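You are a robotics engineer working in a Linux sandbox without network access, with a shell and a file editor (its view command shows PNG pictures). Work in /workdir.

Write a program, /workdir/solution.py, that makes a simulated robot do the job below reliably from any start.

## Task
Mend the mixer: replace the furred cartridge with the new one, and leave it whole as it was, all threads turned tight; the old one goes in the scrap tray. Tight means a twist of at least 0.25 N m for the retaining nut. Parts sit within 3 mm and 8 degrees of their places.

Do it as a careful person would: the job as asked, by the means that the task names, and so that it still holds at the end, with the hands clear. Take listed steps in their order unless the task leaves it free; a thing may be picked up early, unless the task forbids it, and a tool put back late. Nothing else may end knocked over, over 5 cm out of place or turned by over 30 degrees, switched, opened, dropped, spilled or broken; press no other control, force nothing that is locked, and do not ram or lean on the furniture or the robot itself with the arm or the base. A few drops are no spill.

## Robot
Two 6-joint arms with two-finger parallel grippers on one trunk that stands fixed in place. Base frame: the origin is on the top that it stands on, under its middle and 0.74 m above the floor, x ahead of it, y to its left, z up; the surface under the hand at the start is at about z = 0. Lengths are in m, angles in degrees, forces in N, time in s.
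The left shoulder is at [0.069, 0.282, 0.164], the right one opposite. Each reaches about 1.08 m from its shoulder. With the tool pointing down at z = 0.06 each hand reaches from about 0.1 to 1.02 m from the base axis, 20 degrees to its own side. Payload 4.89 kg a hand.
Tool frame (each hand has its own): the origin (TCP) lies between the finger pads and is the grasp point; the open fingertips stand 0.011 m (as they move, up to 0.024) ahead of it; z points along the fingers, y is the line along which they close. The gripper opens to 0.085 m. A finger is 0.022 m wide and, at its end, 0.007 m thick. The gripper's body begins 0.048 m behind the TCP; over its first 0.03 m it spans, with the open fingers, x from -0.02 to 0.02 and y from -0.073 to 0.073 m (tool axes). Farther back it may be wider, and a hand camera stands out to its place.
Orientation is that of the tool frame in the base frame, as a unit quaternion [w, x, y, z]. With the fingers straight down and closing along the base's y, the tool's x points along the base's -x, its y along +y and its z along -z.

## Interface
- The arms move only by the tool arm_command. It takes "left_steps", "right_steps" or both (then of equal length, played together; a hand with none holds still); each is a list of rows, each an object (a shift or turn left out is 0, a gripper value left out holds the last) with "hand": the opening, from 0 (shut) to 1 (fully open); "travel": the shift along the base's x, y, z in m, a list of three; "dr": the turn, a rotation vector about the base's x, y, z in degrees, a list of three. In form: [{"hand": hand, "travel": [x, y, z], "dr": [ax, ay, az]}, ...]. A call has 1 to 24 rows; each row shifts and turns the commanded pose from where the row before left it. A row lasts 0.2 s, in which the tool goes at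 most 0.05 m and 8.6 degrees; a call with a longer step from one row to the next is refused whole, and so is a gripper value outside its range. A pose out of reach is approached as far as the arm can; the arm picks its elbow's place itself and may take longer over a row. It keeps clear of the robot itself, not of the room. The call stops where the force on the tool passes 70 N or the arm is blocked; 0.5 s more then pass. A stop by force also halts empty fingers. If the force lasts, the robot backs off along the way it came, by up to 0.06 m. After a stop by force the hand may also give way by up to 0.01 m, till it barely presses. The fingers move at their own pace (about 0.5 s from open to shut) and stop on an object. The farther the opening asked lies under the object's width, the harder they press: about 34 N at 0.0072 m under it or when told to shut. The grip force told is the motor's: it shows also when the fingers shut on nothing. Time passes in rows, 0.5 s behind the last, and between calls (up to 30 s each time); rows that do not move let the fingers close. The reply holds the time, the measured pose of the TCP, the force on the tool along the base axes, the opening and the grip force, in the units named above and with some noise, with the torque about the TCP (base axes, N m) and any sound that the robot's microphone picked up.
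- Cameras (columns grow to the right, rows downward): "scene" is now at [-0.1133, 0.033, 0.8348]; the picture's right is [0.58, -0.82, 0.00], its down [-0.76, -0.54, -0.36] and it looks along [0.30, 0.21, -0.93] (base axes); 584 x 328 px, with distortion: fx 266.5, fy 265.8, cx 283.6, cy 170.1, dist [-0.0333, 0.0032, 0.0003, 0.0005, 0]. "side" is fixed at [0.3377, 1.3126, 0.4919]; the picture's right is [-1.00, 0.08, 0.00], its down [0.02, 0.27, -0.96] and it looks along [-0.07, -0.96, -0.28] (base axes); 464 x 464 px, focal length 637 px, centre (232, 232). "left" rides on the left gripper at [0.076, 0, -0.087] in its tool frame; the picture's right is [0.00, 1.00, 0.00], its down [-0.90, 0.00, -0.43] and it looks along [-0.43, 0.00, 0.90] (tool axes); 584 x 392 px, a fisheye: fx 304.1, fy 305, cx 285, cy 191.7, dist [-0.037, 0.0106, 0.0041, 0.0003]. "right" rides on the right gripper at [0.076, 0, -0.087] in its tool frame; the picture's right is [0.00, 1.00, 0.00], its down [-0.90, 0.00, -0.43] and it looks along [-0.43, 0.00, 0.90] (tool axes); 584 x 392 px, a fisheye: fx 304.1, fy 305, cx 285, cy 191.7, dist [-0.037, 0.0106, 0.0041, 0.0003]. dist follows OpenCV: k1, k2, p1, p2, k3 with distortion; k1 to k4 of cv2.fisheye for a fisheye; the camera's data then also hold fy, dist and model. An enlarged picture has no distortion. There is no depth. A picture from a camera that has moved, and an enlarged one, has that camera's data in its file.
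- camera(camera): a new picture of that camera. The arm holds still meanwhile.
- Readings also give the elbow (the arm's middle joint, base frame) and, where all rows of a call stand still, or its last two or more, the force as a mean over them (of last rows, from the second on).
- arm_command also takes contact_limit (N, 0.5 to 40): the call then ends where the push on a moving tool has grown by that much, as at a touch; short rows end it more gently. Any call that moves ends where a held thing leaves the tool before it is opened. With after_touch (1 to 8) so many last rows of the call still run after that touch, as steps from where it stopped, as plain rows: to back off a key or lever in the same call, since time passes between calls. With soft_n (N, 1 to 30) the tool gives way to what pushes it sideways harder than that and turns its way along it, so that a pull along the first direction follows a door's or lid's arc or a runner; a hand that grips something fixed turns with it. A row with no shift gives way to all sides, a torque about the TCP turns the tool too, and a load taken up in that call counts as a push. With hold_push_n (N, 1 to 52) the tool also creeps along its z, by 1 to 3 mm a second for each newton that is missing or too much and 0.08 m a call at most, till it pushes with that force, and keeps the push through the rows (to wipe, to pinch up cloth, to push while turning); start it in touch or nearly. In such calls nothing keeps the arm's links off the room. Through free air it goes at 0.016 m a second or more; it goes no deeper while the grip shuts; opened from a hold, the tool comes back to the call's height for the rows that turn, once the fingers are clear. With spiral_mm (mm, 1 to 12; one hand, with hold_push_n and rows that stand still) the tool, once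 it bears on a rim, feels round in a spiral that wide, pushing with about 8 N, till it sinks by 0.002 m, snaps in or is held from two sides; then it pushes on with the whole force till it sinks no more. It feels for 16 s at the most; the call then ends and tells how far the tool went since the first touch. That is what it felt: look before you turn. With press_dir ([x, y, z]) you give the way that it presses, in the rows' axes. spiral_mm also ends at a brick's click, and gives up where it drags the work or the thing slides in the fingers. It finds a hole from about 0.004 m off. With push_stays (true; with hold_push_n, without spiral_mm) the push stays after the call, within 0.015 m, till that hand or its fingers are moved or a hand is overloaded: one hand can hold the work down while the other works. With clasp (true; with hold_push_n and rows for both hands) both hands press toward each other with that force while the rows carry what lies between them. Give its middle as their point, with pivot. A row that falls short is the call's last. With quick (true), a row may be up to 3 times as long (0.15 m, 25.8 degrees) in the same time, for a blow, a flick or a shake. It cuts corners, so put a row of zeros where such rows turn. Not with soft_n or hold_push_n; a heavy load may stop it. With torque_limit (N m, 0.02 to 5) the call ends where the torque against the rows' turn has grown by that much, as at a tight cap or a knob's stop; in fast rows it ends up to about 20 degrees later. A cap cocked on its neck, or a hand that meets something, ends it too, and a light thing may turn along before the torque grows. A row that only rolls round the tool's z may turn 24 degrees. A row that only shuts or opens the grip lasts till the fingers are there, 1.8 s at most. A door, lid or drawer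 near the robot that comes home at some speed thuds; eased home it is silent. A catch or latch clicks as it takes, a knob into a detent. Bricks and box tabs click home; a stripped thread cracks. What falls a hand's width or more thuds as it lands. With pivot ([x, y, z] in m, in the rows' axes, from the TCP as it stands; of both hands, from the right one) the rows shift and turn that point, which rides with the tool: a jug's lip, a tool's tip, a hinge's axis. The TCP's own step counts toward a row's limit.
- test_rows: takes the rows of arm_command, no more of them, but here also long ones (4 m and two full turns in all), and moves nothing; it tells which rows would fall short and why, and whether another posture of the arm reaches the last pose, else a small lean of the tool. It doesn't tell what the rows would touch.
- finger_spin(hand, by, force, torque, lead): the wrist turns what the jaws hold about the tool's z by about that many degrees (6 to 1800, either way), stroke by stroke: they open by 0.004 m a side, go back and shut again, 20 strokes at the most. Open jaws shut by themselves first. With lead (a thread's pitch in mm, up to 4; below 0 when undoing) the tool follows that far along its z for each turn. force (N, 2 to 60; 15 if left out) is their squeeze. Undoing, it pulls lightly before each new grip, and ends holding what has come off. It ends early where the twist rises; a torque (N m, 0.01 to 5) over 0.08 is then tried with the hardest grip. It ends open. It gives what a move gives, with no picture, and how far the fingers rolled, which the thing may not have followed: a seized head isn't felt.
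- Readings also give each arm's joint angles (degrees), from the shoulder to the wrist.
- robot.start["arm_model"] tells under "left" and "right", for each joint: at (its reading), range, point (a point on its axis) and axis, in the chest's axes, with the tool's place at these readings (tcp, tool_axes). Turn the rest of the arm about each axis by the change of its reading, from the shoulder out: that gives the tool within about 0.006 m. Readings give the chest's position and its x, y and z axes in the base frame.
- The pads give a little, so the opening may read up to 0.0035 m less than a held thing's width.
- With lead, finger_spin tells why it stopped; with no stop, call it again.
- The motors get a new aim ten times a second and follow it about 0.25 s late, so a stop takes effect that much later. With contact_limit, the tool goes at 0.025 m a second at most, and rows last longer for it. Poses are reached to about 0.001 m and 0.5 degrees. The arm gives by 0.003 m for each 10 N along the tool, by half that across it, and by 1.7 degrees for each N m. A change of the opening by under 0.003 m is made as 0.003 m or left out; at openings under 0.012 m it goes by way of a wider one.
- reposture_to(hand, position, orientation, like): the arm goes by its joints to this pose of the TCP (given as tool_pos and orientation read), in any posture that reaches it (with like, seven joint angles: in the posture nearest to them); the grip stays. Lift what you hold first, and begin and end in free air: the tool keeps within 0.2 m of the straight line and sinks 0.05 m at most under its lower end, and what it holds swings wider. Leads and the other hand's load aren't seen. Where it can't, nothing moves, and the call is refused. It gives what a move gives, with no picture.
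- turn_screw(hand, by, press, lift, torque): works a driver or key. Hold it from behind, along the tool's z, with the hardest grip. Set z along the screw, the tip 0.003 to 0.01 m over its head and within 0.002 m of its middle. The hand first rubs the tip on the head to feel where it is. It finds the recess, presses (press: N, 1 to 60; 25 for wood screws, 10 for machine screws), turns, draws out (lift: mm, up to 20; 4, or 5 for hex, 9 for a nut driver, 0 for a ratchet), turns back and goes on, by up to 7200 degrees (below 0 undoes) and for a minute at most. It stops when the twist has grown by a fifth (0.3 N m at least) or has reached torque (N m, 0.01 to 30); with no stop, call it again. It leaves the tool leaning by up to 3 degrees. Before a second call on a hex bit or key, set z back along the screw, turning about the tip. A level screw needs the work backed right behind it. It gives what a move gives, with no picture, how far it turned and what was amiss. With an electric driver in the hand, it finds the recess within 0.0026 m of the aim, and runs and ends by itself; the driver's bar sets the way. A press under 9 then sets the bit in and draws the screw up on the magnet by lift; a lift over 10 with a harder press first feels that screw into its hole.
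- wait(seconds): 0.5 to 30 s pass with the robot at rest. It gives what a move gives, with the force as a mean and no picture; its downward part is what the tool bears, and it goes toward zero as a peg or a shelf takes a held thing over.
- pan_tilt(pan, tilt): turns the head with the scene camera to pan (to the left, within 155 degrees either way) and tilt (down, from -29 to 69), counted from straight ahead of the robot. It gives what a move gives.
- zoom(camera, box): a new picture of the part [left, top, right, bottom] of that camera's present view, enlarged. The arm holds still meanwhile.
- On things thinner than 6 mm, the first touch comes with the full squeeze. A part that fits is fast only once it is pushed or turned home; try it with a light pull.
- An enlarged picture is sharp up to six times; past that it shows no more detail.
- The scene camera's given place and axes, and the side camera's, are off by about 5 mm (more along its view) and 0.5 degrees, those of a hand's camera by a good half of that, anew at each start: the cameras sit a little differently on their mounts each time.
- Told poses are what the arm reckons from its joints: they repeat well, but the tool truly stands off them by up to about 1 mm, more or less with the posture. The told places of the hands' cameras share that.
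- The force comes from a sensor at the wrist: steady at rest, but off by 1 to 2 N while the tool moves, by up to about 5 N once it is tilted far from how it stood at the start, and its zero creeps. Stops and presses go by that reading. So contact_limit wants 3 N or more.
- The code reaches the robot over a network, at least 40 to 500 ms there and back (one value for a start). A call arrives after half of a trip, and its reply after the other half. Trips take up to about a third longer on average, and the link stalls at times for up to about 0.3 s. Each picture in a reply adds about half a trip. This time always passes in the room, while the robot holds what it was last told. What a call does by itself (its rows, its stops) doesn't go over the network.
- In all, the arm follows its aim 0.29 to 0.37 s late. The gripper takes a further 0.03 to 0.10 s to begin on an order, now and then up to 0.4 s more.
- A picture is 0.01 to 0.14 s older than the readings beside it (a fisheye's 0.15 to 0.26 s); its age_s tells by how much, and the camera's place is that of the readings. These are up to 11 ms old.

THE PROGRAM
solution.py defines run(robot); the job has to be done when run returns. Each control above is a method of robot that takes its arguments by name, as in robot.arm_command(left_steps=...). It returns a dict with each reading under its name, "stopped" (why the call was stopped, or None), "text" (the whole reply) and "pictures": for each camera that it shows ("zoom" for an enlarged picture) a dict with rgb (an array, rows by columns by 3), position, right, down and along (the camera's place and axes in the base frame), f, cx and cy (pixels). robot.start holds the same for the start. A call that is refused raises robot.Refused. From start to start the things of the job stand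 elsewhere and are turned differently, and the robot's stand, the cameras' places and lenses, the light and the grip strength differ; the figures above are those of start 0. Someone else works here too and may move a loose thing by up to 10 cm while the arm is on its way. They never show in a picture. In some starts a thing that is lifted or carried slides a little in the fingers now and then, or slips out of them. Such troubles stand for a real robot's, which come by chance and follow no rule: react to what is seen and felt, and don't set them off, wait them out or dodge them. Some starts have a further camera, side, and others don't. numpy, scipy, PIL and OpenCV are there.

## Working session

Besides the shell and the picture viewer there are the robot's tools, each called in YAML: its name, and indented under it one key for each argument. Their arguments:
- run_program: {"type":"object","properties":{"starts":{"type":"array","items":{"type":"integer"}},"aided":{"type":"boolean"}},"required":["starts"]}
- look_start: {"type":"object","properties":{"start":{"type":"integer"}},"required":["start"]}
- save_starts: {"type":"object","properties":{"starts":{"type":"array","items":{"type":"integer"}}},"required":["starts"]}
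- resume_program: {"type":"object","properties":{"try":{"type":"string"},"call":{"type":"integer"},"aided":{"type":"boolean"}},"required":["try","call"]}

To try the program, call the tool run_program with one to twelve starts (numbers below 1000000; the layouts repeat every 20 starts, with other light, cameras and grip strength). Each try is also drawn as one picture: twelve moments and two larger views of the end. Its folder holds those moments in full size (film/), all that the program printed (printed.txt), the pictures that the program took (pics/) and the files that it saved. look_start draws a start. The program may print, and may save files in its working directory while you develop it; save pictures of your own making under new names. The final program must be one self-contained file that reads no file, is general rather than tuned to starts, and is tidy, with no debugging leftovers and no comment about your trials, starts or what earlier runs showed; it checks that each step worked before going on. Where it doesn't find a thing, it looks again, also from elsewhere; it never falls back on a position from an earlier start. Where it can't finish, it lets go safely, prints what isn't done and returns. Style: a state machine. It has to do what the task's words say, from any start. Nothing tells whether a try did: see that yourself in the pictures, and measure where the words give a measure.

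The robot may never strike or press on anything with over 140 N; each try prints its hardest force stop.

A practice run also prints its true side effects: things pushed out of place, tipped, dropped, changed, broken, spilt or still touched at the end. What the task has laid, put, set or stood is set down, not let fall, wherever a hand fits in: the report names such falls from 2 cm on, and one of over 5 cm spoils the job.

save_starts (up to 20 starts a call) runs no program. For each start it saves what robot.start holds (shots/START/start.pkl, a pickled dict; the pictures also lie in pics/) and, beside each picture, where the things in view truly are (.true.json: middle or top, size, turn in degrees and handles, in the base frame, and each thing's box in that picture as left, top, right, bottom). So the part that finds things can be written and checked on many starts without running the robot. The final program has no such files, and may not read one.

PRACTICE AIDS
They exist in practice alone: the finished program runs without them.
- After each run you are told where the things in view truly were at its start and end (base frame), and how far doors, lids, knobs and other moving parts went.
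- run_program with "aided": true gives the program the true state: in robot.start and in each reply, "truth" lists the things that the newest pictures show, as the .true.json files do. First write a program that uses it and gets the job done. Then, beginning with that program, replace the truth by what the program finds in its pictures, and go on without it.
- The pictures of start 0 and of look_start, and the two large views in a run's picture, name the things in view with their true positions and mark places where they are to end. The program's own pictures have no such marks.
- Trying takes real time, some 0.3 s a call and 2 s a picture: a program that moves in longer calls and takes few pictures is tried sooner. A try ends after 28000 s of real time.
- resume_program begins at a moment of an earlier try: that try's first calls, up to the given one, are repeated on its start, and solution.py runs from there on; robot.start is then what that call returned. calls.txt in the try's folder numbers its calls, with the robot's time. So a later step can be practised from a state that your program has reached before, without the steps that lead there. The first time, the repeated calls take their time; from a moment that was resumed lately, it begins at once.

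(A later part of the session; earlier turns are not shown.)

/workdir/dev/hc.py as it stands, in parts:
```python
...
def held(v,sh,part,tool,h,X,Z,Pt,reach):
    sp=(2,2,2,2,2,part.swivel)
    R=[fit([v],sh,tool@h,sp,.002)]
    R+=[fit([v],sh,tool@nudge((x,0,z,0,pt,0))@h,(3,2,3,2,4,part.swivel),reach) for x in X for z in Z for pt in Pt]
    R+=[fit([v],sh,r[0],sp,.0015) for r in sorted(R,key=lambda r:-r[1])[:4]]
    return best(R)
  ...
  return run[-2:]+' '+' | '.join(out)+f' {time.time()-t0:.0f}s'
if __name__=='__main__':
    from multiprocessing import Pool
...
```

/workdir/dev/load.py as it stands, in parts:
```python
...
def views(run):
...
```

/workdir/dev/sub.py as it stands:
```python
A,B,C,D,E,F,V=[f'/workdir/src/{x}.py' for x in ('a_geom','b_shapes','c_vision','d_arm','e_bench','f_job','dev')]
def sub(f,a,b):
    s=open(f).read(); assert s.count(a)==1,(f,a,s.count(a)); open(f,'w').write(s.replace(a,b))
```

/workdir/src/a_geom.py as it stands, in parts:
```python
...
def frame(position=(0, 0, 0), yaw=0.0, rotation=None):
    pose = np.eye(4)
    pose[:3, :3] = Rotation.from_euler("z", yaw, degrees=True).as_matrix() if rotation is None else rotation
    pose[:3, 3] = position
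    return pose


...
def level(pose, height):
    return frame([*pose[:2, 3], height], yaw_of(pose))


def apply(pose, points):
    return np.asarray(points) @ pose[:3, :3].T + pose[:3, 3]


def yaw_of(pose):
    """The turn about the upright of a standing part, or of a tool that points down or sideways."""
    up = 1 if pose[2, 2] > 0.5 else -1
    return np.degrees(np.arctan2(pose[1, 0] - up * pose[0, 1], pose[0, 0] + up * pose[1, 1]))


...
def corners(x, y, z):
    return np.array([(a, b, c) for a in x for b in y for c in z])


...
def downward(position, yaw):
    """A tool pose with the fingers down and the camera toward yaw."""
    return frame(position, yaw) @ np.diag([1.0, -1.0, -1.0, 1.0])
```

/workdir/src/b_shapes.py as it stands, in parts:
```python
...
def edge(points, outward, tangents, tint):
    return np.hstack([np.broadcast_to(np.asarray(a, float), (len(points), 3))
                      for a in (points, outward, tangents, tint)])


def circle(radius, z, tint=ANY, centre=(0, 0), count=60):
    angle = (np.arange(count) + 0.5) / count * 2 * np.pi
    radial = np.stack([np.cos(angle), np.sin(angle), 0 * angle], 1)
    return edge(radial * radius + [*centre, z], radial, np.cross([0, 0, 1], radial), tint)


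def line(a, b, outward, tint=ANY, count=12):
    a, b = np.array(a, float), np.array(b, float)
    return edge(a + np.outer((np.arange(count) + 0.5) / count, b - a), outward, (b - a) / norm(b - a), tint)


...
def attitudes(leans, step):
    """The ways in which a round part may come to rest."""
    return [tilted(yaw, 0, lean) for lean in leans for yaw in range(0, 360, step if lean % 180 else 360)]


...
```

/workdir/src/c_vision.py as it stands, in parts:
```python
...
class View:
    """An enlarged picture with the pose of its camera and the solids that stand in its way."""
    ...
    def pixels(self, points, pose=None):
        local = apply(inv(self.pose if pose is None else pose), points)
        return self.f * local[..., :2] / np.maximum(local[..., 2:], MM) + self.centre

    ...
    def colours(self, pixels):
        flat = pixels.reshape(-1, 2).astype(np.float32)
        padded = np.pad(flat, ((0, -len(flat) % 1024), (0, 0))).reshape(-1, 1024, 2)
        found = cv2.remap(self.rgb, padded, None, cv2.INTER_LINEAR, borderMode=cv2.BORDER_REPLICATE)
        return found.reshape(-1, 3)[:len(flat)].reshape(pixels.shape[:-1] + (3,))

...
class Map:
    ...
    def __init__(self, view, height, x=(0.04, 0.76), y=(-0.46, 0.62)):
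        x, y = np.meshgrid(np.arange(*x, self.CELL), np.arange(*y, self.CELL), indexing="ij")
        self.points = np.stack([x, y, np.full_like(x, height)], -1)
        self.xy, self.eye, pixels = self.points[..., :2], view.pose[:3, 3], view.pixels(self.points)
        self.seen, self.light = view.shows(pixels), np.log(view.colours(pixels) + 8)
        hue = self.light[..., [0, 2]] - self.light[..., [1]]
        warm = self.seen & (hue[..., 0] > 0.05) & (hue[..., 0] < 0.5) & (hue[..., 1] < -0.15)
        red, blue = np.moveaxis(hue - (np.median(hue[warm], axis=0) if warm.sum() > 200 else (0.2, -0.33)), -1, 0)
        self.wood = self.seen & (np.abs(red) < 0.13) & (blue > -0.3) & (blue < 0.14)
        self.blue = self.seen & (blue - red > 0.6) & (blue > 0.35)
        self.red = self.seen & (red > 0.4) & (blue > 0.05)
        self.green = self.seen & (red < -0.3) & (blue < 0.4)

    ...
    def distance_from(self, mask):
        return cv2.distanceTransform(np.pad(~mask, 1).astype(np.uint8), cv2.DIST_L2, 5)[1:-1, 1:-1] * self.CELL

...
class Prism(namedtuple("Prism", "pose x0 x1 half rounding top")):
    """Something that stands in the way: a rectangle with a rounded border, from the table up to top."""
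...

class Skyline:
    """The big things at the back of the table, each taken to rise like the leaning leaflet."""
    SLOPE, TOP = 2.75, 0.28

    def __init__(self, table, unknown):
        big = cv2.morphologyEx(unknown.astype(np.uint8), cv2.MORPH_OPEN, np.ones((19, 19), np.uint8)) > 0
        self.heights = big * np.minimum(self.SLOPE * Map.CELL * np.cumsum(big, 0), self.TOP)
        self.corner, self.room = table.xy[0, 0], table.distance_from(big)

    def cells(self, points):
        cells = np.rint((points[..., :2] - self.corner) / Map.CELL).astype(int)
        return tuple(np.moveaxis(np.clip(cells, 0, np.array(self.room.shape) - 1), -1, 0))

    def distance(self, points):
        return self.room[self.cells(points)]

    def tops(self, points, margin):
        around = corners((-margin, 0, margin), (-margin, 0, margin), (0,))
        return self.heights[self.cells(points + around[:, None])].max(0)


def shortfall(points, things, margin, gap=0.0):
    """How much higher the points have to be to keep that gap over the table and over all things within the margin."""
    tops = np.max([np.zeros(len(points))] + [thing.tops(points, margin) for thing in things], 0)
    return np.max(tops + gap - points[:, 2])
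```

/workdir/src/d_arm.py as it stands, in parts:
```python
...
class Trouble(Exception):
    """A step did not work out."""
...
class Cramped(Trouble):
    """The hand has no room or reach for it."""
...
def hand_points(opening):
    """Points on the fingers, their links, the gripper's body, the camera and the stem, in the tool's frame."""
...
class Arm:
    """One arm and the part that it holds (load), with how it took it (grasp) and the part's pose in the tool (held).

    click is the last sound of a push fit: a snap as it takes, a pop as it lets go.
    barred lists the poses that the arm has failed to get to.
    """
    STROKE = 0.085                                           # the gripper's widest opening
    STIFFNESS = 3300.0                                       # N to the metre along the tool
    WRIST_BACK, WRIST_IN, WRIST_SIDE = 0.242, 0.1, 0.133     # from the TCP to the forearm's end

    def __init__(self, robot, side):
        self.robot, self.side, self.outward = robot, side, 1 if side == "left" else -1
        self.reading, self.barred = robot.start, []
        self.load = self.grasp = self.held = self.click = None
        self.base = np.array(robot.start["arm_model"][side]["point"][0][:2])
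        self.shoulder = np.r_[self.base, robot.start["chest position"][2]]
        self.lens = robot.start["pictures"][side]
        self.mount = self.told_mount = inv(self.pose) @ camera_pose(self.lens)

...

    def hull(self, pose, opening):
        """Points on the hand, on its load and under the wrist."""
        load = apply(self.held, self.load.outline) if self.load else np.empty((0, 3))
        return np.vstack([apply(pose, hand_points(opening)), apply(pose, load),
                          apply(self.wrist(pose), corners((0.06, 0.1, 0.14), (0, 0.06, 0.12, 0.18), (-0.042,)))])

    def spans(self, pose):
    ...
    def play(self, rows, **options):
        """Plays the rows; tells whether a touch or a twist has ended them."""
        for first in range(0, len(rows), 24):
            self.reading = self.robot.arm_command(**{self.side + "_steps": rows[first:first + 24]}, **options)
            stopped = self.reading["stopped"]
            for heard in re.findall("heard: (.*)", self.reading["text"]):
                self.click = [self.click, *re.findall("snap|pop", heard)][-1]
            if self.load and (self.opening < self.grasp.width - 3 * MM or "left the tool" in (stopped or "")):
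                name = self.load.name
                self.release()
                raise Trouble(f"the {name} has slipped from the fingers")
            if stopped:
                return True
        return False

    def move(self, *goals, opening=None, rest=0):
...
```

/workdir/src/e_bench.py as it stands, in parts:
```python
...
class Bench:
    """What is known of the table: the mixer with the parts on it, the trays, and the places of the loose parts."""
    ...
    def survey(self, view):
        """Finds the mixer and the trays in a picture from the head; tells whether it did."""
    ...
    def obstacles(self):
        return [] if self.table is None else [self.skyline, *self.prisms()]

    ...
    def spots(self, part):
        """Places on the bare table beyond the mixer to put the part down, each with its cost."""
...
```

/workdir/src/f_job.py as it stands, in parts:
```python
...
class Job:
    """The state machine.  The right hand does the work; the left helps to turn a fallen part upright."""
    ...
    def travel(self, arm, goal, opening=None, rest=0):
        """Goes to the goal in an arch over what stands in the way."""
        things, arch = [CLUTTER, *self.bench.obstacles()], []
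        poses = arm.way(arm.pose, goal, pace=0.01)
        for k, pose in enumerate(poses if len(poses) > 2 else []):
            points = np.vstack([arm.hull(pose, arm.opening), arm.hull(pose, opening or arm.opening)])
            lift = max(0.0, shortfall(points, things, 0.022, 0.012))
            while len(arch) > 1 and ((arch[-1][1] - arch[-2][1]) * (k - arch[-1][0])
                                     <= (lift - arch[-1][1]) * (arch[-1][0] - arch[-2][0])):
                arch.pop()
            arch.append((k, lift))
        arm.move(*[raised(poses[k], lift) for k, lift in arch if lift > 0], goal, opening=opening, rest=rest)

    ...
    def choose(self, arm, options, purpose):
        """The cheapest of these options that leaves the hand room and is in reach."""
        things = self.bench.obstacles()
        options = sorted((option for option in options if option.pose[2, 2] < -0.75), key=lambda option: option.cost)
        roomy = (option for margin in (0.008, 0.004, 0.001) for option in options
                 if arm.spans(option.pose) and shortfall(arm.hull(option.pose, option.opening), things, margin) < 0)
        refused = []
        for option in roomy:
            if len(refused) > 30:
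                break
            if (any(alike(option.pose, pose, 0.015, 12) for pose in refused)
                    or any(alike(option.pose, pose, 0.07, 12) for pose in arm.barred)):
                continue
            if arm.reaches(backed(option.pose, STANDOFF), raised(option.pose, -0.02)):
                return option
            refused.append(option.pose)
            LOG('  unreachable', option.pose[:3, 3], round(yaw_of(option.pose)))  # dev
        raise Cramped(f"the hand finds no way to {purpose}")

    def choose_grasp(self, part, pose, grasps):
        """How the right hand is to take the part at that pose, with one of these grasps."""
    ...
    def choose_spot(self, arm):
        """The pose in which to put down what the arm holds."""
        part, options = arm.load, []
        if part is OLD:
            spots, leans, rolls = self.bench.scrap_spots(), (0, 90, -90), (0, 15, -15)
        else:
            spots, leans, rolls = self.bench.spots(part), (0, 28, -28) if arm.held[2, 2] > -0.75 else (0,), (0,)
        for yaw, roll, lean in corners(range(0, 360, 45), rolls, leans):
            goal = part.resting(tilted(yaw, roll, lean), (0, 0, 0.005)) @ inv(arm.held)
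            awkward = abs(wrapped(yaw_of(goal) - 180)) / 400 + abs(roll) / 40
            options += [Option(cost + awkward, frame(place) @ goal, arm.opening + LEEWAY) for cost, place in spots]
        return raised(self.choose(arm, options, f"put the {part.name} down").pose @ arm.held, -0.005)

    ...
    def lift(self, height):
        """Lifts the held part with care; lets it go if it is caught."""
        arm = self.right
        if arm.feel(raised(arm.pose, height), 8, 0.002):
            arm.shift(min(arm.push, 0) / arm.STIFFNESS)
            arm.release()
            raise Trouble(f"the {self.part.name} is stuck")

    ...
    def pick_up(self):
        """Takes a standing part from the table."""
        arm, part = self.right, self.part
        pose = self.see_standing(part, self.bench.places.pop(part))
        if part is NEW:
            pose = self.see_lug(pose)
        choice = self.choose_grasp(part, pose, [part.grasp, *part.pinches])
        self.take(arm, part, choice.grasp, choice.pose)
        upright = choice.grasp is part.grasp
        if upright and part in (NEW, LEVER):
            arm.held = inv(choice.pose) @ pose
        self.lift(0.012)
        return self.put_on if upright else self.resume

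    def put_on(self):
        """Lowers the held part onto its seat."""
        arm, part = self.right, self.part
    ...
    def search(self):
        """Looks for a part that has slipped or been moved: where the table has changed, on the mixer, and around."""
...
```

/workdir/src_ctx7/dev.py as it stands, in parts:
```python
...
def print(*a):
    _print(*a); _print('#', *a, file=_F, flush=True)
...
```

```bash
cd /workdir && grep -l "passed its limit" runs/*/trace.txt; mkdir -p v; cat > dev/sky.py <<'E'
exec(open('/workdir/dev/load.py').read())
def LOG(*a): pass
RUNS='034_start40 048_start1 034_start42 039_start63 039_start64 035_start45 037_start46 045_start7 046_start9 038_start50 035_start51 048_start12 039_start73 052_start114 045_start15 035_start56 034_start37 033_start18 052_start119 034_start28'.split()
def benches():
    if os.path.exists('/tmp/surveys.pkl'): S=pickle.load(open('/tmp/surveys.pkl','rb'))
    else:
        S=[]
        for r in RUNS:
            try: v=[v for v in views(r) if v.tag=='survey'][-1]
            except Exception as e: print(r,e); continue
            S.append((r,v.file,v.meta['f'],v.meta['cx'],v.meta['cy'],v.pose))
        pickle.dump(S,open('/tmp/surveys.pkl','wb'))
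    for r,file,f,cx,cy,pose in S:
        v=View(dict(rgb=np.array(Image.open(file).convert('RGB')),f=f,cx=cx,cy=cy),pose)
        b=Bench([(0.06,0.42),(0.06,-0.42)]); assert b.survey(v),r
        yield r,v,b
def top(v,b,z=2):
    im=v.colours(v.pixels(b.table.points)).astype(np.uint8).copy()
    return im
if __name__=='__main__':
    ims=[]
    for r,v,b in benches():
        im=top(v,b); h=b.skyline.heights
        im=cv2.resize(im,None,fx=1.5,fy=1.5)
        for lev,c in ((0.001,(0,0,255)),(0.2,(255,0,255))):
            m=cv2.resize((h>lev).astype(np.uint8),None,fx=1.5,fy=1.5,interpolation=cv2.INTER_NEAREST)
            cv2.drawContours(im,cv2.findContours(m,cv2.RETR_LIST,cv2.CHAIN_APPROX_NONE)[0],-1,c,1)
        im=np.ascontiguousarray(im[::-1,::-1]); cv2.putText(im,r,(4,260),0,.5,(0,0,0),1); ims.append(im)
    while len(ims)%4: ims.append(ims[0]*0)
    Image.fromarray(np.vstack([np.hstack(ims[i:i+4]) for i in range(0,len(ims),4)])).save('/workdir/v/sky.png')
E
python3 dev/sky.py
```

```text
runs/029_start17/trace.txt
037_start46 list index out of range
034_start28 list index out of range
```

View /workdir/v/sky.png

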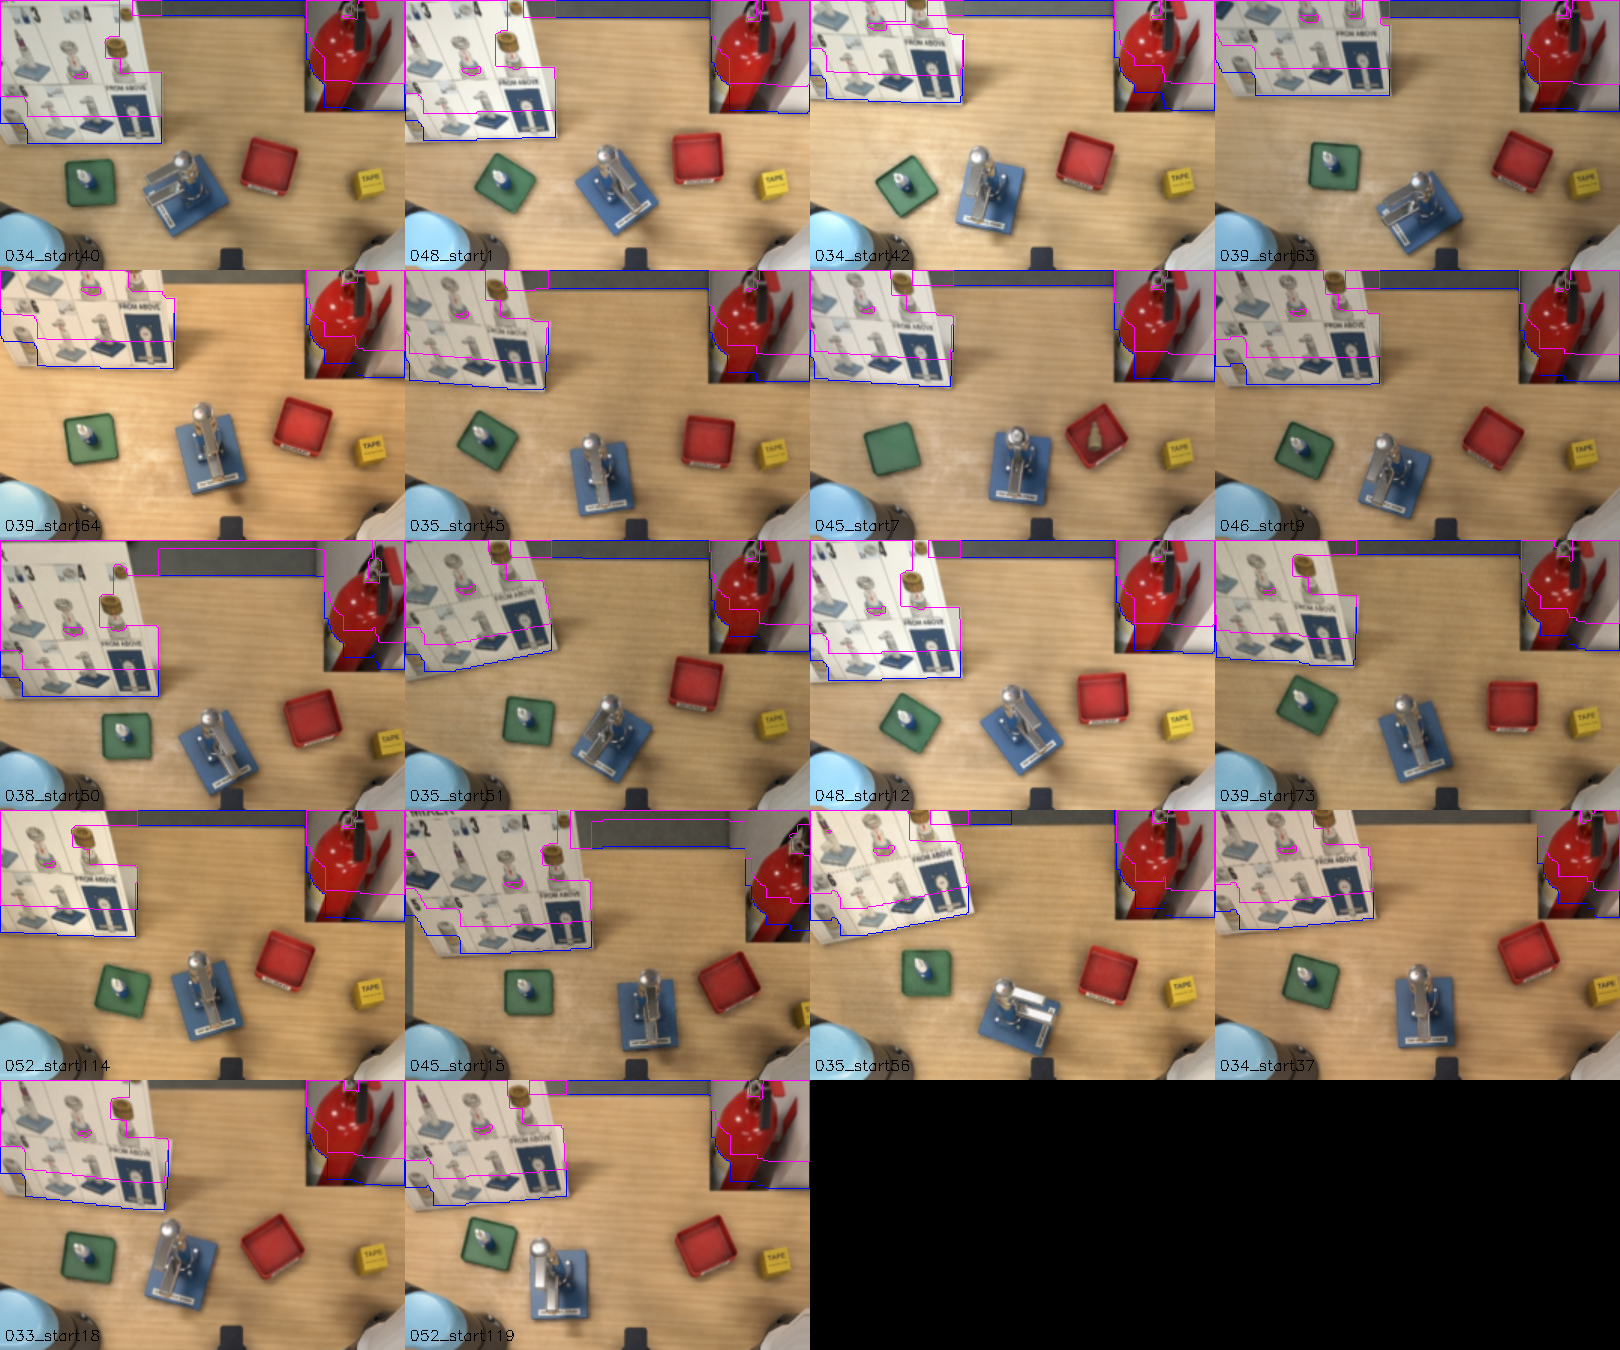

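```bash
cd /workdir && cp -r src /tmp/src_049 && python3 - <<'E'
exec(open('dev/sub.py').read())
sub(C,'''        self.wood = self.seen & (np.abs(red) < 0.13) & (blue > -0.3) & (blue < 0.14)
''','''        lit = self.light[..., 1] > np.median(self.light[..., 1]) - 0.8
        self.wood = self.seen & lit & (np.abs(red) < 0.13) & (blue > -0.3) & (blue < 0.14)
''')
sub(C,'''    """The big things at the back of the table, each taken to rise like the leaning leaflet."""
    SLOPE, TOP = 2.75, 0.28

    def __init__(self, table, unknown):
        big = cv2.morphologyEx(unknown.astype(np.uint8), cv2.MORPH_OPEN, np.ones((19, 19), np.uint8)) > 0
        self.heights = big * np.minimum(self.SLOPE * Map.CELL * np.cumsum(big, 0), self.TOP)
        self.corner, self.room = table.xy[0, 0], table.distance_from(big)
''','''    """The big things at the back of the table and past its edge.

    They are taken to rise toward the back like the leaning leaflet, and outward from the table's
    right edge, where a wall with its fittings stands.
    """
    SLOPE, LEAFLET, WALL = 2.75, 0.28, 0.45

    def __init__(self, table, unknown):
        filled = cv2.morphologyEx(cv2.medianBlur(unknown.astype(np.uint8), 5), cv2.MORPH_CLOSE, np.ones((9, 9), np.uint8))
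        big = cv2.morphologyEx(filled, cv2.MORPH_OPEN, np.ones((19, 19), np.uint8)) > 0
        right = (table.distance_from(big, np.inf) < 0.02) & (table.xy[..., 1] < 0)
        backward, outward = big * np.cumsum(big, 0), np.cumsum(right[:, ::-1], 1)[:, ::-1]
        self.heights = np.maximum(np.minimum(self.SLOPE * Map.CELL * backward, self.LEAFLET),
                                  np.minimum(self.SLOPE * Map.CELL * outward, self.WALL))
        self.corner, self.room = table.xy[0, 0], table.distance_from(big)
''')
sub(C,'''        right = (table.distance_from(big, np.inf) < 0.02) & (table.xy[..., 1] < 0)
''','''        right = (cv2.dilate(big.astype(np.uint8), np.ones((11, 1), np.uint8)) > 0) & (table.xy[..., 1] < 0)
''')
sub(D,'''corners((0.06, 0.1, 0.14), (0, 0.06, 0.12, 0.18), (-0.042,))''','''corners((0.04, 0.1, 0.16), (0, 0.065, 0.13, 0.195), (-0.065,))''')
E
python3 dev/sky.py
```

```text
(no output)
```

View /workdir/v/sky.png

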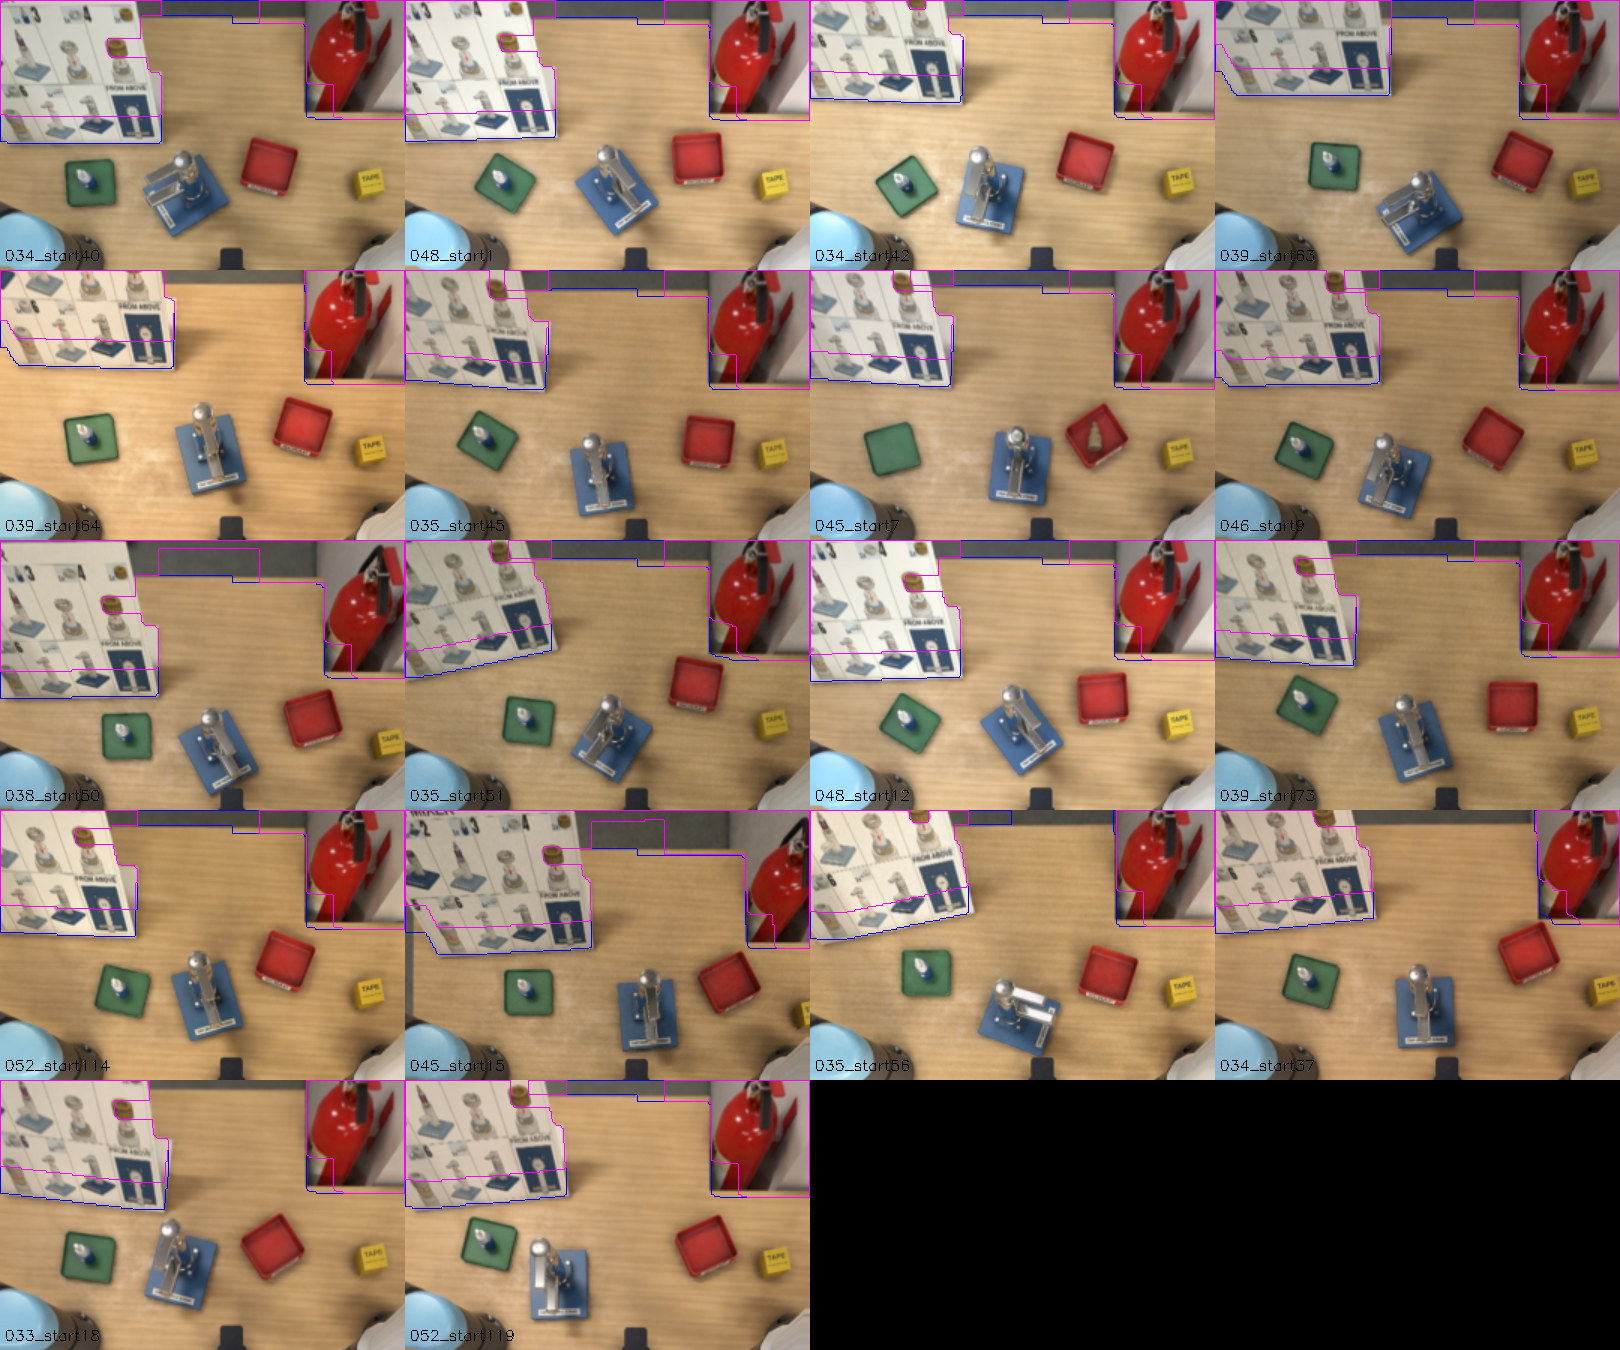

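```bash
cd /workdir && python3 - <<'E'
exec(open('dev/sub.py').read())
sub(C,'''        filled = cv2.morphologyEx(cv2.medianBlur(unknown.astype(np.uint8), 5), cv2.MORPH_CLOSE, np.ones((9, 9), np.uint8))
        big = cv2.morphologyEx(filled, cv2.MORPH_OPEN, np.ones((19, 19), np.uint8)) > 0
        right = (cv2.dilate(big.astype(np.uint8), np.ones((11, 1), np.uint8)) > 0) & (table.xy[..., 1] < 0)
''','''        big = cv2.medianBlur(unknown.astype(np.uint8), 5)
        for operation, size in ((cv2.MORPH_CLOSE, 9), (cv2.MORPH_OPEN, 19)):
            big = cv2.morphologyEx(big, operation, np.ones((size, size), np.uint8))
        right = cv2.dilate(big, np.ones((11, 1), np.uint8)) * (table.xy[..., 1] < 0)
''')
sub(C,"table.distance_from(big)\n","table.distance_from(big > 0)\n")
sub(D,'''    barred lists the poses that the arm has failed to get to.
''','''    barred lists the poses that the arm has failed to get to, and bumps the things that its wrist has met.
''')
sub(D,"self.reading, self.barred = robot.start, []","self.reading, self.barred, self.bumps = robot.start, [], []")
sub(D,'''            if stopped:
                return True
        return False
''','''            if re.search("leant on|was blocked", self.reading["text"]):
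                self.shy_away()
            if stopped:
                return True
        return False

    def shy_away(self):
        """Lifts the arm off what it has met, and keeps that place in mind."""
        wrist = self.wrist(self.pose)
        self.bumps.append(Prism(level(wrist @ frame((self.WRIST_IN, self.WRIST_SIDE, 0)), 0), 0, 0, 0, 0.07, wrist[2, 3]))
        self.reading = self.robot.arm_command(**{self.side + "_steps": [row((0, 0, 0.02))] * 4})
        raise Cramped(f"the {self.side} arm has met something")
''')
sub(F,"things, arch = [CLUTTER, *self.bench.obstacles()], []","things, arch = [CLUTTER, *self.bench.obstacles(), *arm.bumps], []")
sub(F,"        things = self.bench.obstacles()\n","        things = self.bench.obstacles() + arm.bumps\n")
sub(B,"for yaw in range(0, 360, step if lean % 180 else 360)]","for yaw in range(-180, 180, step if lean % 180 else 360)]")
E
cat > dev/spots.py <<'E'
exec(open('/workdir/dev/sky.py').read().split("if __name__")[0])
exec(open('/workdir/src/f_job.py').read())
class R:
    start=pickle.load(open('/workdir/shots/14/start.pkl','rb')); n=0
    def test_rows(s,**k): return {'text':''}
ims=[]
for r,v,b in benches():
    j=Job(R()); j.bench=b; a=j.right; out=[]; t=time.time()
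    im=cv2.resize(top(v,b),None,fx=1.5,fy=1.5)
    P=lambda p:(int((p[1]+.46)/.004*1.5),int((p[0]-.04)/.004*1.5))
    for p in (LEVER,DOME,NUT,RING,OLD):
        b.mounted.remove(p); a.load,a.grasp,a.held=p,p.grasp,inv(p.grasp.pose); a.reading=dict(a.reading,right_gripper_width=p.grasp.width)
        try: s=j.choose_spot(a)
        except Cramped: out.append(p.name+' NONE'); continue
        b.places[p]=s; out.append(f'{s[0,3]:.2f},{s[1,3]:.2f},{yaw_of(s):.0f}')
        cv2.circle(im,P(s[:3,3]),int(p.radius/.004*1.5),(0,0,0),2)
        if p is LEVER: cv2.line(im,P(s[:3,3]),P(apply(s,(0.092,0,0))),(0,0,0),5)
        w=a.wrist(s@inv(a.held)); cv2.line(im,P(apply(w,(.1,0,0))),P(apply(w,(.1,.195,0))),(0,255,0),1)
    a.load=None
    bad=[]
    for p in (NEW,RING,NUT,DOME,LEVER):
        if p not in b.places: continue
        pose=b.places.pop(p)
        for yaw in ((0,90,180,270) if p is NEW else (0,)):
            c=j.choose_grasp(p,pose@frame(yaw=yaw),[p.grasp,*p.pinches])
            if c.grasp is not p.grasp: bad.append(p.name)
    print(r,out,bad,round(time.time()-t,1))
    im=np.ascontiguousarray(im[::-1,::-1]); cv2.putText(im,r,(4,260),0,.5,(0,0,0),1); ims.append(im)
while len(ims)%4: ims.append(ims[0]*0)
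Image.fromarray(np.vstack([np.hstack(ims[i:i+4]) for i in range(0,len(ims),4)])).save('/workdir/v/spots.png')
E
python3 dev/spots.py
```

```text
034_start40 ['0.51,0.07,180', '0.36,0.02,180', '0.46,-0.03,180', '0.60,0.07,180', '0.32,-0.10,180'] [] 0.4
048_start1 ['0.52,0.04,180', '0.36,-0.03,180', '0.42,0.12,180', '0.30,0.21,180', '0.34,-0.16,180'] [] 0.3
034_start42 ['0.49,0.07,180', '0.36,0.24,180', '0.34,0.02,180', '0.44,-0.01,180', '0.33,-0.12,180'] [] 0.3
039_start63 ['0.46,0.05,180', '0.31,0.16,180', '0.33,-0.03,180', '0.23,-0.08,180', '0.33,-0.20,180'] [] 0.3
039_start64 ['0.55,0.04,180', '0.38,0.23,180', '0.41,-0.06,180', '0.33,-0.06,180', '0.34,-0.19,180'] [] 0.3
035_start45 ['0.46,0.04,180', '0.30,-0.04,180', '0.39,0.13,180', '0.33,0.21,180', '0.30,-0.19,180'] [] 0.3
045_start7 ['0.49,0.02,180', '0.28,0.23,180', '0.41,0.13,180', '0.42,-0.06,180', '0.32,-0.14,180'] [] 0.3
046_start9 ['0.44,0.07,180', '0.33,0.24,180', '0.42,-0.03,180', '0.30,0.02,180', '0.31,-0.12,180'] [] 0.4
038_start50 ['0.46,0.00,180', '0.31,-0.06,180', '0.38,0.10,180', '0.41,-0.08,180', '0.28,-0.22,180'] [] 0.3
035_start51 ['0.49,0.04,180', '0.36,0.16,180', '0.34,-0.01,180', '0.44,0.12,180', '0.38,-0.16,180'] [] 0.3
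048_start12 ['0.52,0.04,180', '0.36,-0.03,180', '0.42,0.12,180', '0.30,0.21,180', '0.34,-0.16,180'] [] 0.3
039_start73 ['0.49,0.05,180', '0.34,-0.03,180', '0.28,0.24,180', '0.41,0.13,180', '0.32,-0.18,180'] [] 0.3
052_start114 ['0.54,0.07,180', '0.41,-0.01,180', '0.41,0.16,180', '0.49,0.13,180', '0.36,-0.14,180'] [] 0.4
045_start15 ['0.49,-0.03,180', '0.26,0.13,180', '0.41,-0.12,180', '0.36,0.04,180', '0.30,-0.25,180'] [] 0.3
035_start56 ['0.44,0.02,180', '0.36,0.16,180', '0.25,0.20,180', '0.39,-0.06,180', '0.32,-0.18,180'] [] 0.3
034_start37 ['0.49,0.00,180', '0.26,-0.09,180', '0.26,0.21,180', '0.36,0.15,180', '0.38,-0.22,180'] [] 0.3
033_start18 ['0.49,0.05,180', '0.46,-0.04,180', '0.63,0.07,180', '0.31,0.24,180', '0.32,-0.11,180'] ['dome'] 0.4
052_start119 ['0.30,0.02,180', '0.42,0.07,180', '0.34,0.12,180', '0.39,-0.03,180', '0.32,-0.18,180'] [] 0.4
```

View /workdir/v/spots.png

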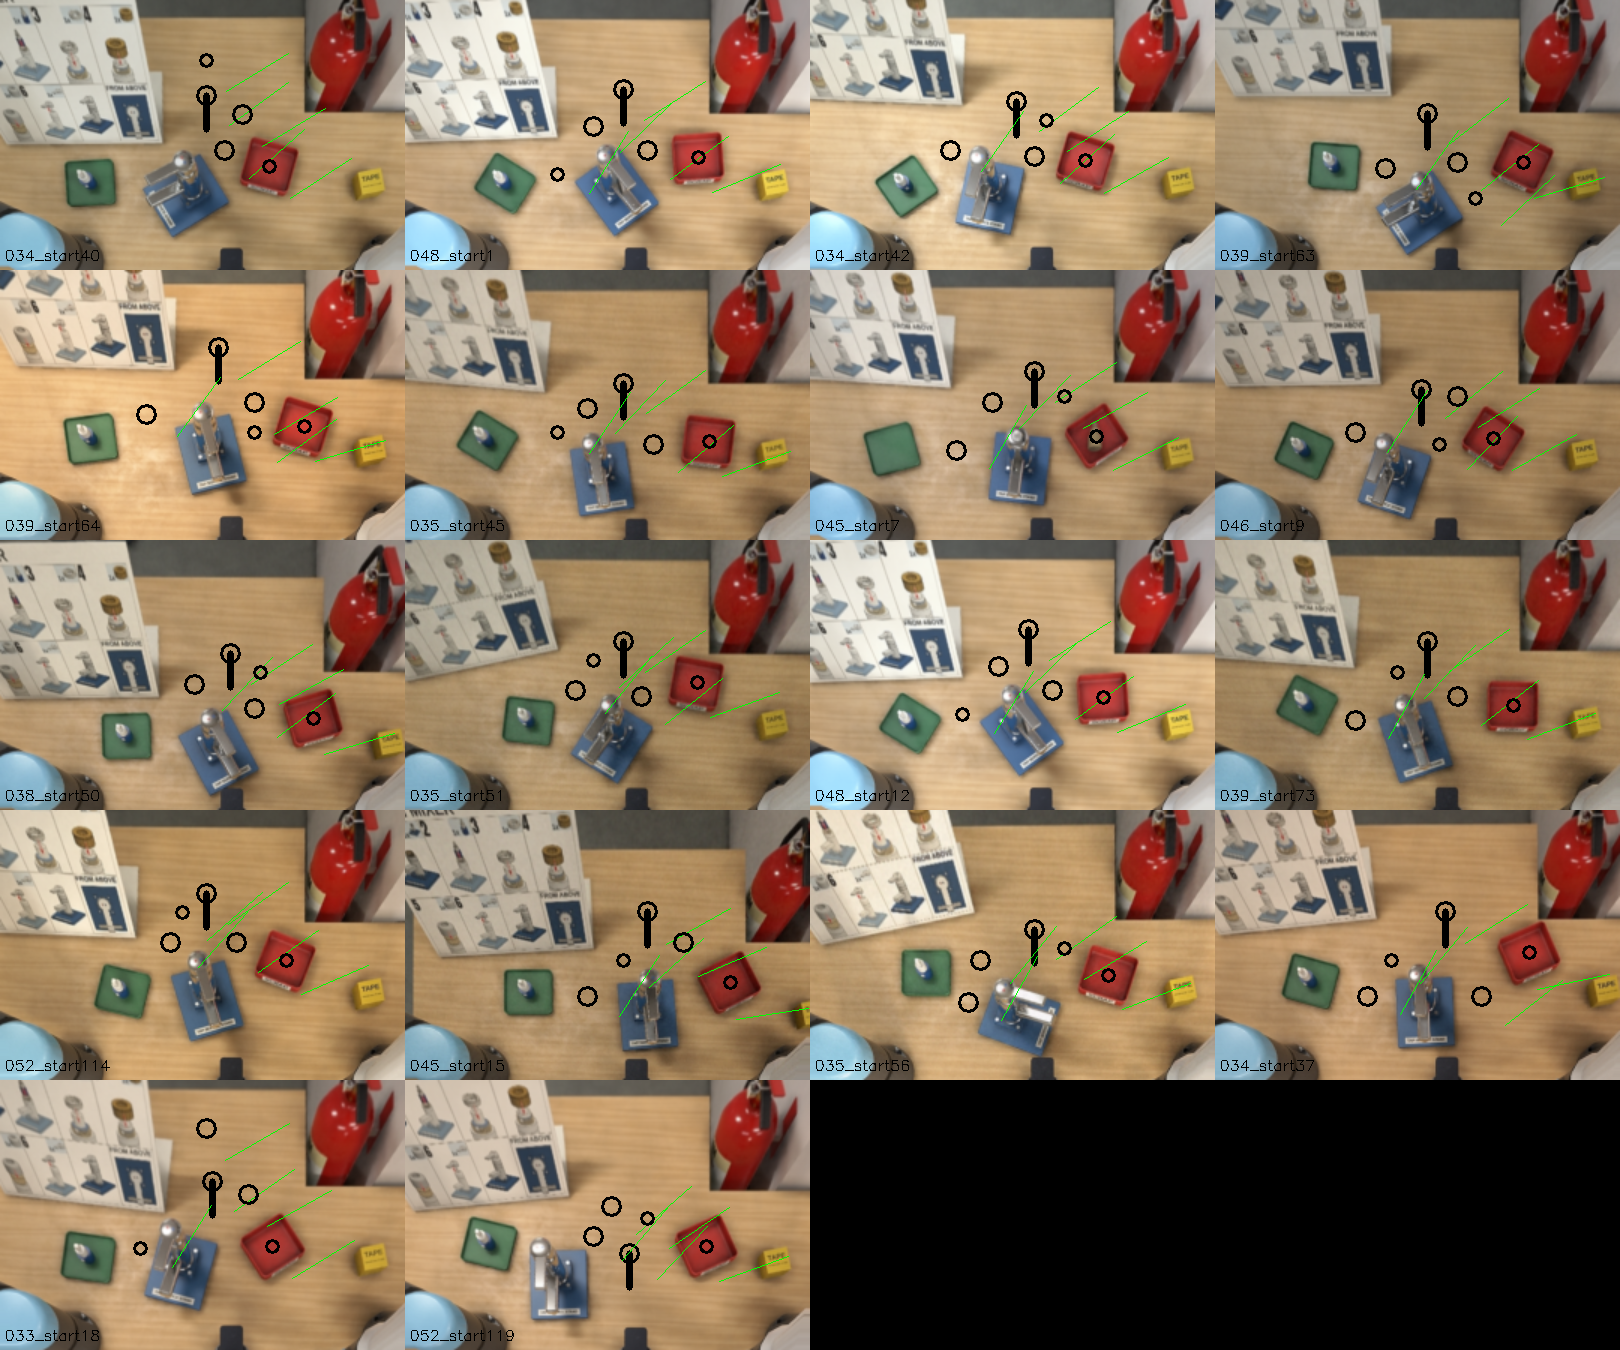

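```bash
cd /workdir && python3 - <<'E'
exec(open('dev/sub.py').read())
s=open(C).read()
a=s.index('class Skyline'); b=s.index('    def cells(self')
s=s[:a]+'''class Skyline:
    """The big things at the back of the table and past its edge.

    On the left they are taken to rise toward the back, like the leaning leaflet; on the right
    outward from the table's edge, where a wall with its fittings stands.
    """
    SLOPE, LEAFLET, WALL = 2.75, 0.28, 0.45

    def __init__(self, table, unknown):
        big = cv2.medianBlur(unknown.astype(np.uint8), 5)
        for operation, size in ((cv2.MORPH_CLOSE, 9), (cv2.MORPH_OPEN, 19)):
            big = cv2.morphologyEx(big, operation, np.ones((size, size), np.uint8))
        right, rise = table.xy[..., 1] < 0, self.SLOPE * Map.CELL
        wall = right * cv2.dilate(big, np.ones((11, 1), np.uint8))
        self.heights = np.where(right, np.minimum(rise * np.cumsum(wall[:, ::-1], 1)[:, ::-1], self.WALL),
                                big * np.minimum(rise * np.cumsum(big, 0), self.LEAFLET))
        self.corner, self.room = table.xy[0, 0], table.distance_from(big > 0)

'''+s[b:]
open(C,'w').write(s)
sub(D,'''    def hull(self, pose, opening):
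        """Points on the hand, on its load and under the wrist."""
        load = apply(self.held, self.load.outline) if self.load else np.empty((0, 3))
        return np.vstack([apply(pose, hand_points(opening)), apply(pose, load),
                          apply(self.wrist(pose), corners((0.04, 0.1, 0.16), (0, 0.065, 0.13, 0.195), (-0.065,)))])
''','''    def under_wrist(self, pose):
        """Points under the wrist and the forearm's end."""
        return apply(self.wrist(pose), corners((0.04, 0.1, 0.16), (0, 0.065, 0.13, 0.195), (-0.065,)))

    def hull(self, pose, opening):
        """Points on the hand, on its load and under the wrist."""
        load = apply(self.held, self.load.outline) if self.load else np.empty((0, 3))
        return np.vstack([apply(pose, hand_points(opening)), apply(pose, load), self.under_wrist(pose)])
''')
sub(F,'''        """The pose in which to put down what the arm holds."""
        part, options = arm.load, []
''','''        """The pose in which to put down what the arm holds, where the right hand has room to take it up again."""
        part, options, tall = arm.load, [], [self.bench.skyline, *self.right.bumps]
''')
sub(F,'''            spots, leans, rolls = self.bench.spots(part), (0, 28, -28) if arm.held[2, 2] > -0.75 else (0,), (0,)
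''','''            spots = [(cost, place) for cost, place in self.bench.spots(part)
                     if shortfall(self.right.under_wrist(downward(place, 180)), tall, 0.035) < 0]
            leans, rolls = (0, 28, -28) if arm.held[2, 2] > -0.75 else (0,), (0,)
''')
sub(F,'''        upright = choice.grasp is part.grasp
        if upright and part in (NEW, LEVER):
            arm.held = inv(choice.pose) @ pose
        self.lift(0.012)
        return self.put_on if upright else self.resume
''','''        upright = choice.grasp is part.grasp
        if upright and part in (NEW, LEVER):
            arm.held = inv(choice.pose) @ pose
        self.lift(0.012)
        if not upright:
            raise Trouble(f"the {part.name} stood too close to something and has to be set down in the open")
        return self.put_on
''')
E
python3 dev/spots.py; python3 dev/sky.py
cat > dev/reach.py <<'E'
exec(open('/workdir/dev/sky.py').read().split("if __name__")[0])
exec(open('/workdir/src/f_job.py').read())
class R:
    start=pickle.load(open('/workdir/shots/14/start.pkl','rb')); n=0
    def test_rows(s,**k): return {'text':''}
for r,v,b in benches():
    if r not in ('052_start114','045_start15'): continue
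    j=Job(R()); j.bench=b; b.mounted=[OLD]
    for part in (NUT,RING):
      print(r,part.name)
      for x in np.arange(.68,.25,-.04):
        line=''
        for y in np.arange(.1,-.45,-.03):
            if not b.table.wood[b.skyline.cells(np.array([x,y]))]: line+=' #'; continue
            try: c=j.choose_grasp(part,frame((x,y,0),180),[part.grasp,*part.pinches]); line+=' .' if c.grasp is part.grasp else ' p'
            except Cramped: line+=' X'
        print(f'{x:.2f}',line)
E
python3 dev/reach.py
```

```text
034_start40 ['0.51,0.07,180', '0.36,0.02,180', '0.58,0.04,180', '0.33,0.24,180', '0.32,-0.10,180'] [] 0.4
048_start1 ['0.52,0.04,180', '0.36,-0.03,180', '0.42,0.12,180', '0.30,0.21,180', '0.34,-0.16,180'] [] 0.4
034_start42 ['0.49,0.07,180', '0.36,0.24,180', '0.34,0.02,180', '0.42,0.15,180', '0.33,-0.12,180'] [] 0.4
039_start63 ['0.46,0.05,180', '0.31,0.16,180', '0.33,-0.03,180', '0.23,-0.08,180', '0.33,-0.20,180'] [] 0.4
039_start64 ['0.55,0.04,180', '0.38,0.23,180', '0.33,-0.06,180', '0.38,0.15,180', '0.34,-0.19,180'] [] 0.3
035_start45 ['0.46,0.04,180', '0.30,-0.04,180', '0.39,0.13,180', '0.33,0.21,180', '0.30,-0.19,180'] [] 0.4
045_start7 ['0.49,0.04,180', '0.28,0.23,180', '0.39,0.13,180', '0.57,0.12,180', '0.32,-0.14,180'] [] 0.4
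046_start9 ['0.44,0.07,180', '0.33,0.24,180', '0.57,0.04,180', '0.30,0.02,180', '0.31,-0.12,180'] [] 0.4
038_start50 ['0.46,0.00,180', '0.31,-0.06,180', '0.38,0.10,180', '0.52,0.08,180', '0.28,-0.22,180'] [] 0.4
035_start51 ['0.49,0.04,180', '0.36,0.16,180', '0.34,-0.01,180', '0.44,0.12,180', '0.38,-0.16,180'] [] 0.4
048_start12 ['0.52,0.04,180', '0.36,-0.03,180', '0.42,0.12,180', '0.30,0.21,180', '0.34,-0.16,180'] [] 0.4
039_start73 ['0.49,0.05,180', '0.34,-0.03,180', '0.28,0.24,180', '0.41,0.13,180', '0.32,-0.18,180'] [] 0.5
052_start114 ['0.54,0.07,180', '0.42,0.16,180', '0.41,0.00,180', '0.34,0.18,180', '0.36,-0.14,180'] [] 0.4
045_start15 ['0.49,-0.03,180', '0.26,0.13,180', '0.36,-0.09,180', '0.36,0.04,180', '0.30,-0.25,180'] [] 0.3
035_start56 ['0.44,0.02,180', '0.36,0.16,180', '0.25,0.20,180', '0.31,-0.04,180', '0.32,-0.18,180'] [] 0.4
034_start37 ['0.49,0.00,180', '0.26,-0.09,180', '0.26,0.21,180', '0.36,0.15,180', '0.38,-0.22,180'] [] 0.5
033_start18 ['0.49,0.05,180', '0.63,0.05,180', '0.31,0.24,180', '0.39,-0.01,180', '0.32,-0.11,180'] [] 0.4
052_start119 ['0.30,0.02,180', '0.42,0.07,180', '0.34,0.12,180', '0.38,-0.03,180', '0.32,-0.18,180'] [] 0.4
052_start114 nut
0.68  p p p p p X X X X X # # # # # # # # #
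0.64  p p p p p p p X X X # # # # # # # # #
0.60  . . . . p p p p p X # # # # # # # # #
0.56  . . . . p p p p p X # # # # # # # # #
0.52  . . . . p p p p p p # X # # # # # # #
0.48  . . . . p p p p p p # # # # # # # # #
0.44  . . . . . p p p p p p X X X X X X X X
0.40  . . . . . . p # # # # p p p p p p p p
0.36  # # . . . p # # # # # . . . . . . . .
0.32  X # # # . . # # # # # . . . p p p p p
0.28  # # # # p . . p . # . . p p p # # p p
052_start114 ring
0.68  p p p p p X X X X X # # # # # # # # #
0.64  p p p p p p X X X X # # # # # # # # #
0.60  . . . . p p p X X X # # # # # # # # #
0.56  . . . . p p p X X X # # # # # # # # #
0.52  . . . . p p p X X X # X # # # # # # #
0.48  . . . . p p p p X X # # # # # # # # #
0.44  . . . . . p p p p X p X X X X X X X X
0.40  . . . . . . p # # # # . p p p p p p p
0.36  # # . . . . # # # # # . . . . . . . .
0.32  X # # # . . # # # # # . . . p p p p p
0.28  # # # # p . . . . # . . p p p # # p pTraceback (most recent call last):
  File "/workdir/dev/reach.py", line 6, in <module>
    for r,v,b in benches():
                 ~~~~~~~^^
  File "<string>", line 15, in benches
  File "<string>", line 21, in survey
  File "<string>", line 113, in best
  File "<string>", line 108, in ranked
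  File "<string>", line 21, in <genexpr>
  File "<string>", line 80, in fit
  File "<string>", line 107, in visible
  File "<string>", line 124, in plate_edges
  File "<string>", line 25, in rectangle
TypeError: 'str' object is not callable
```

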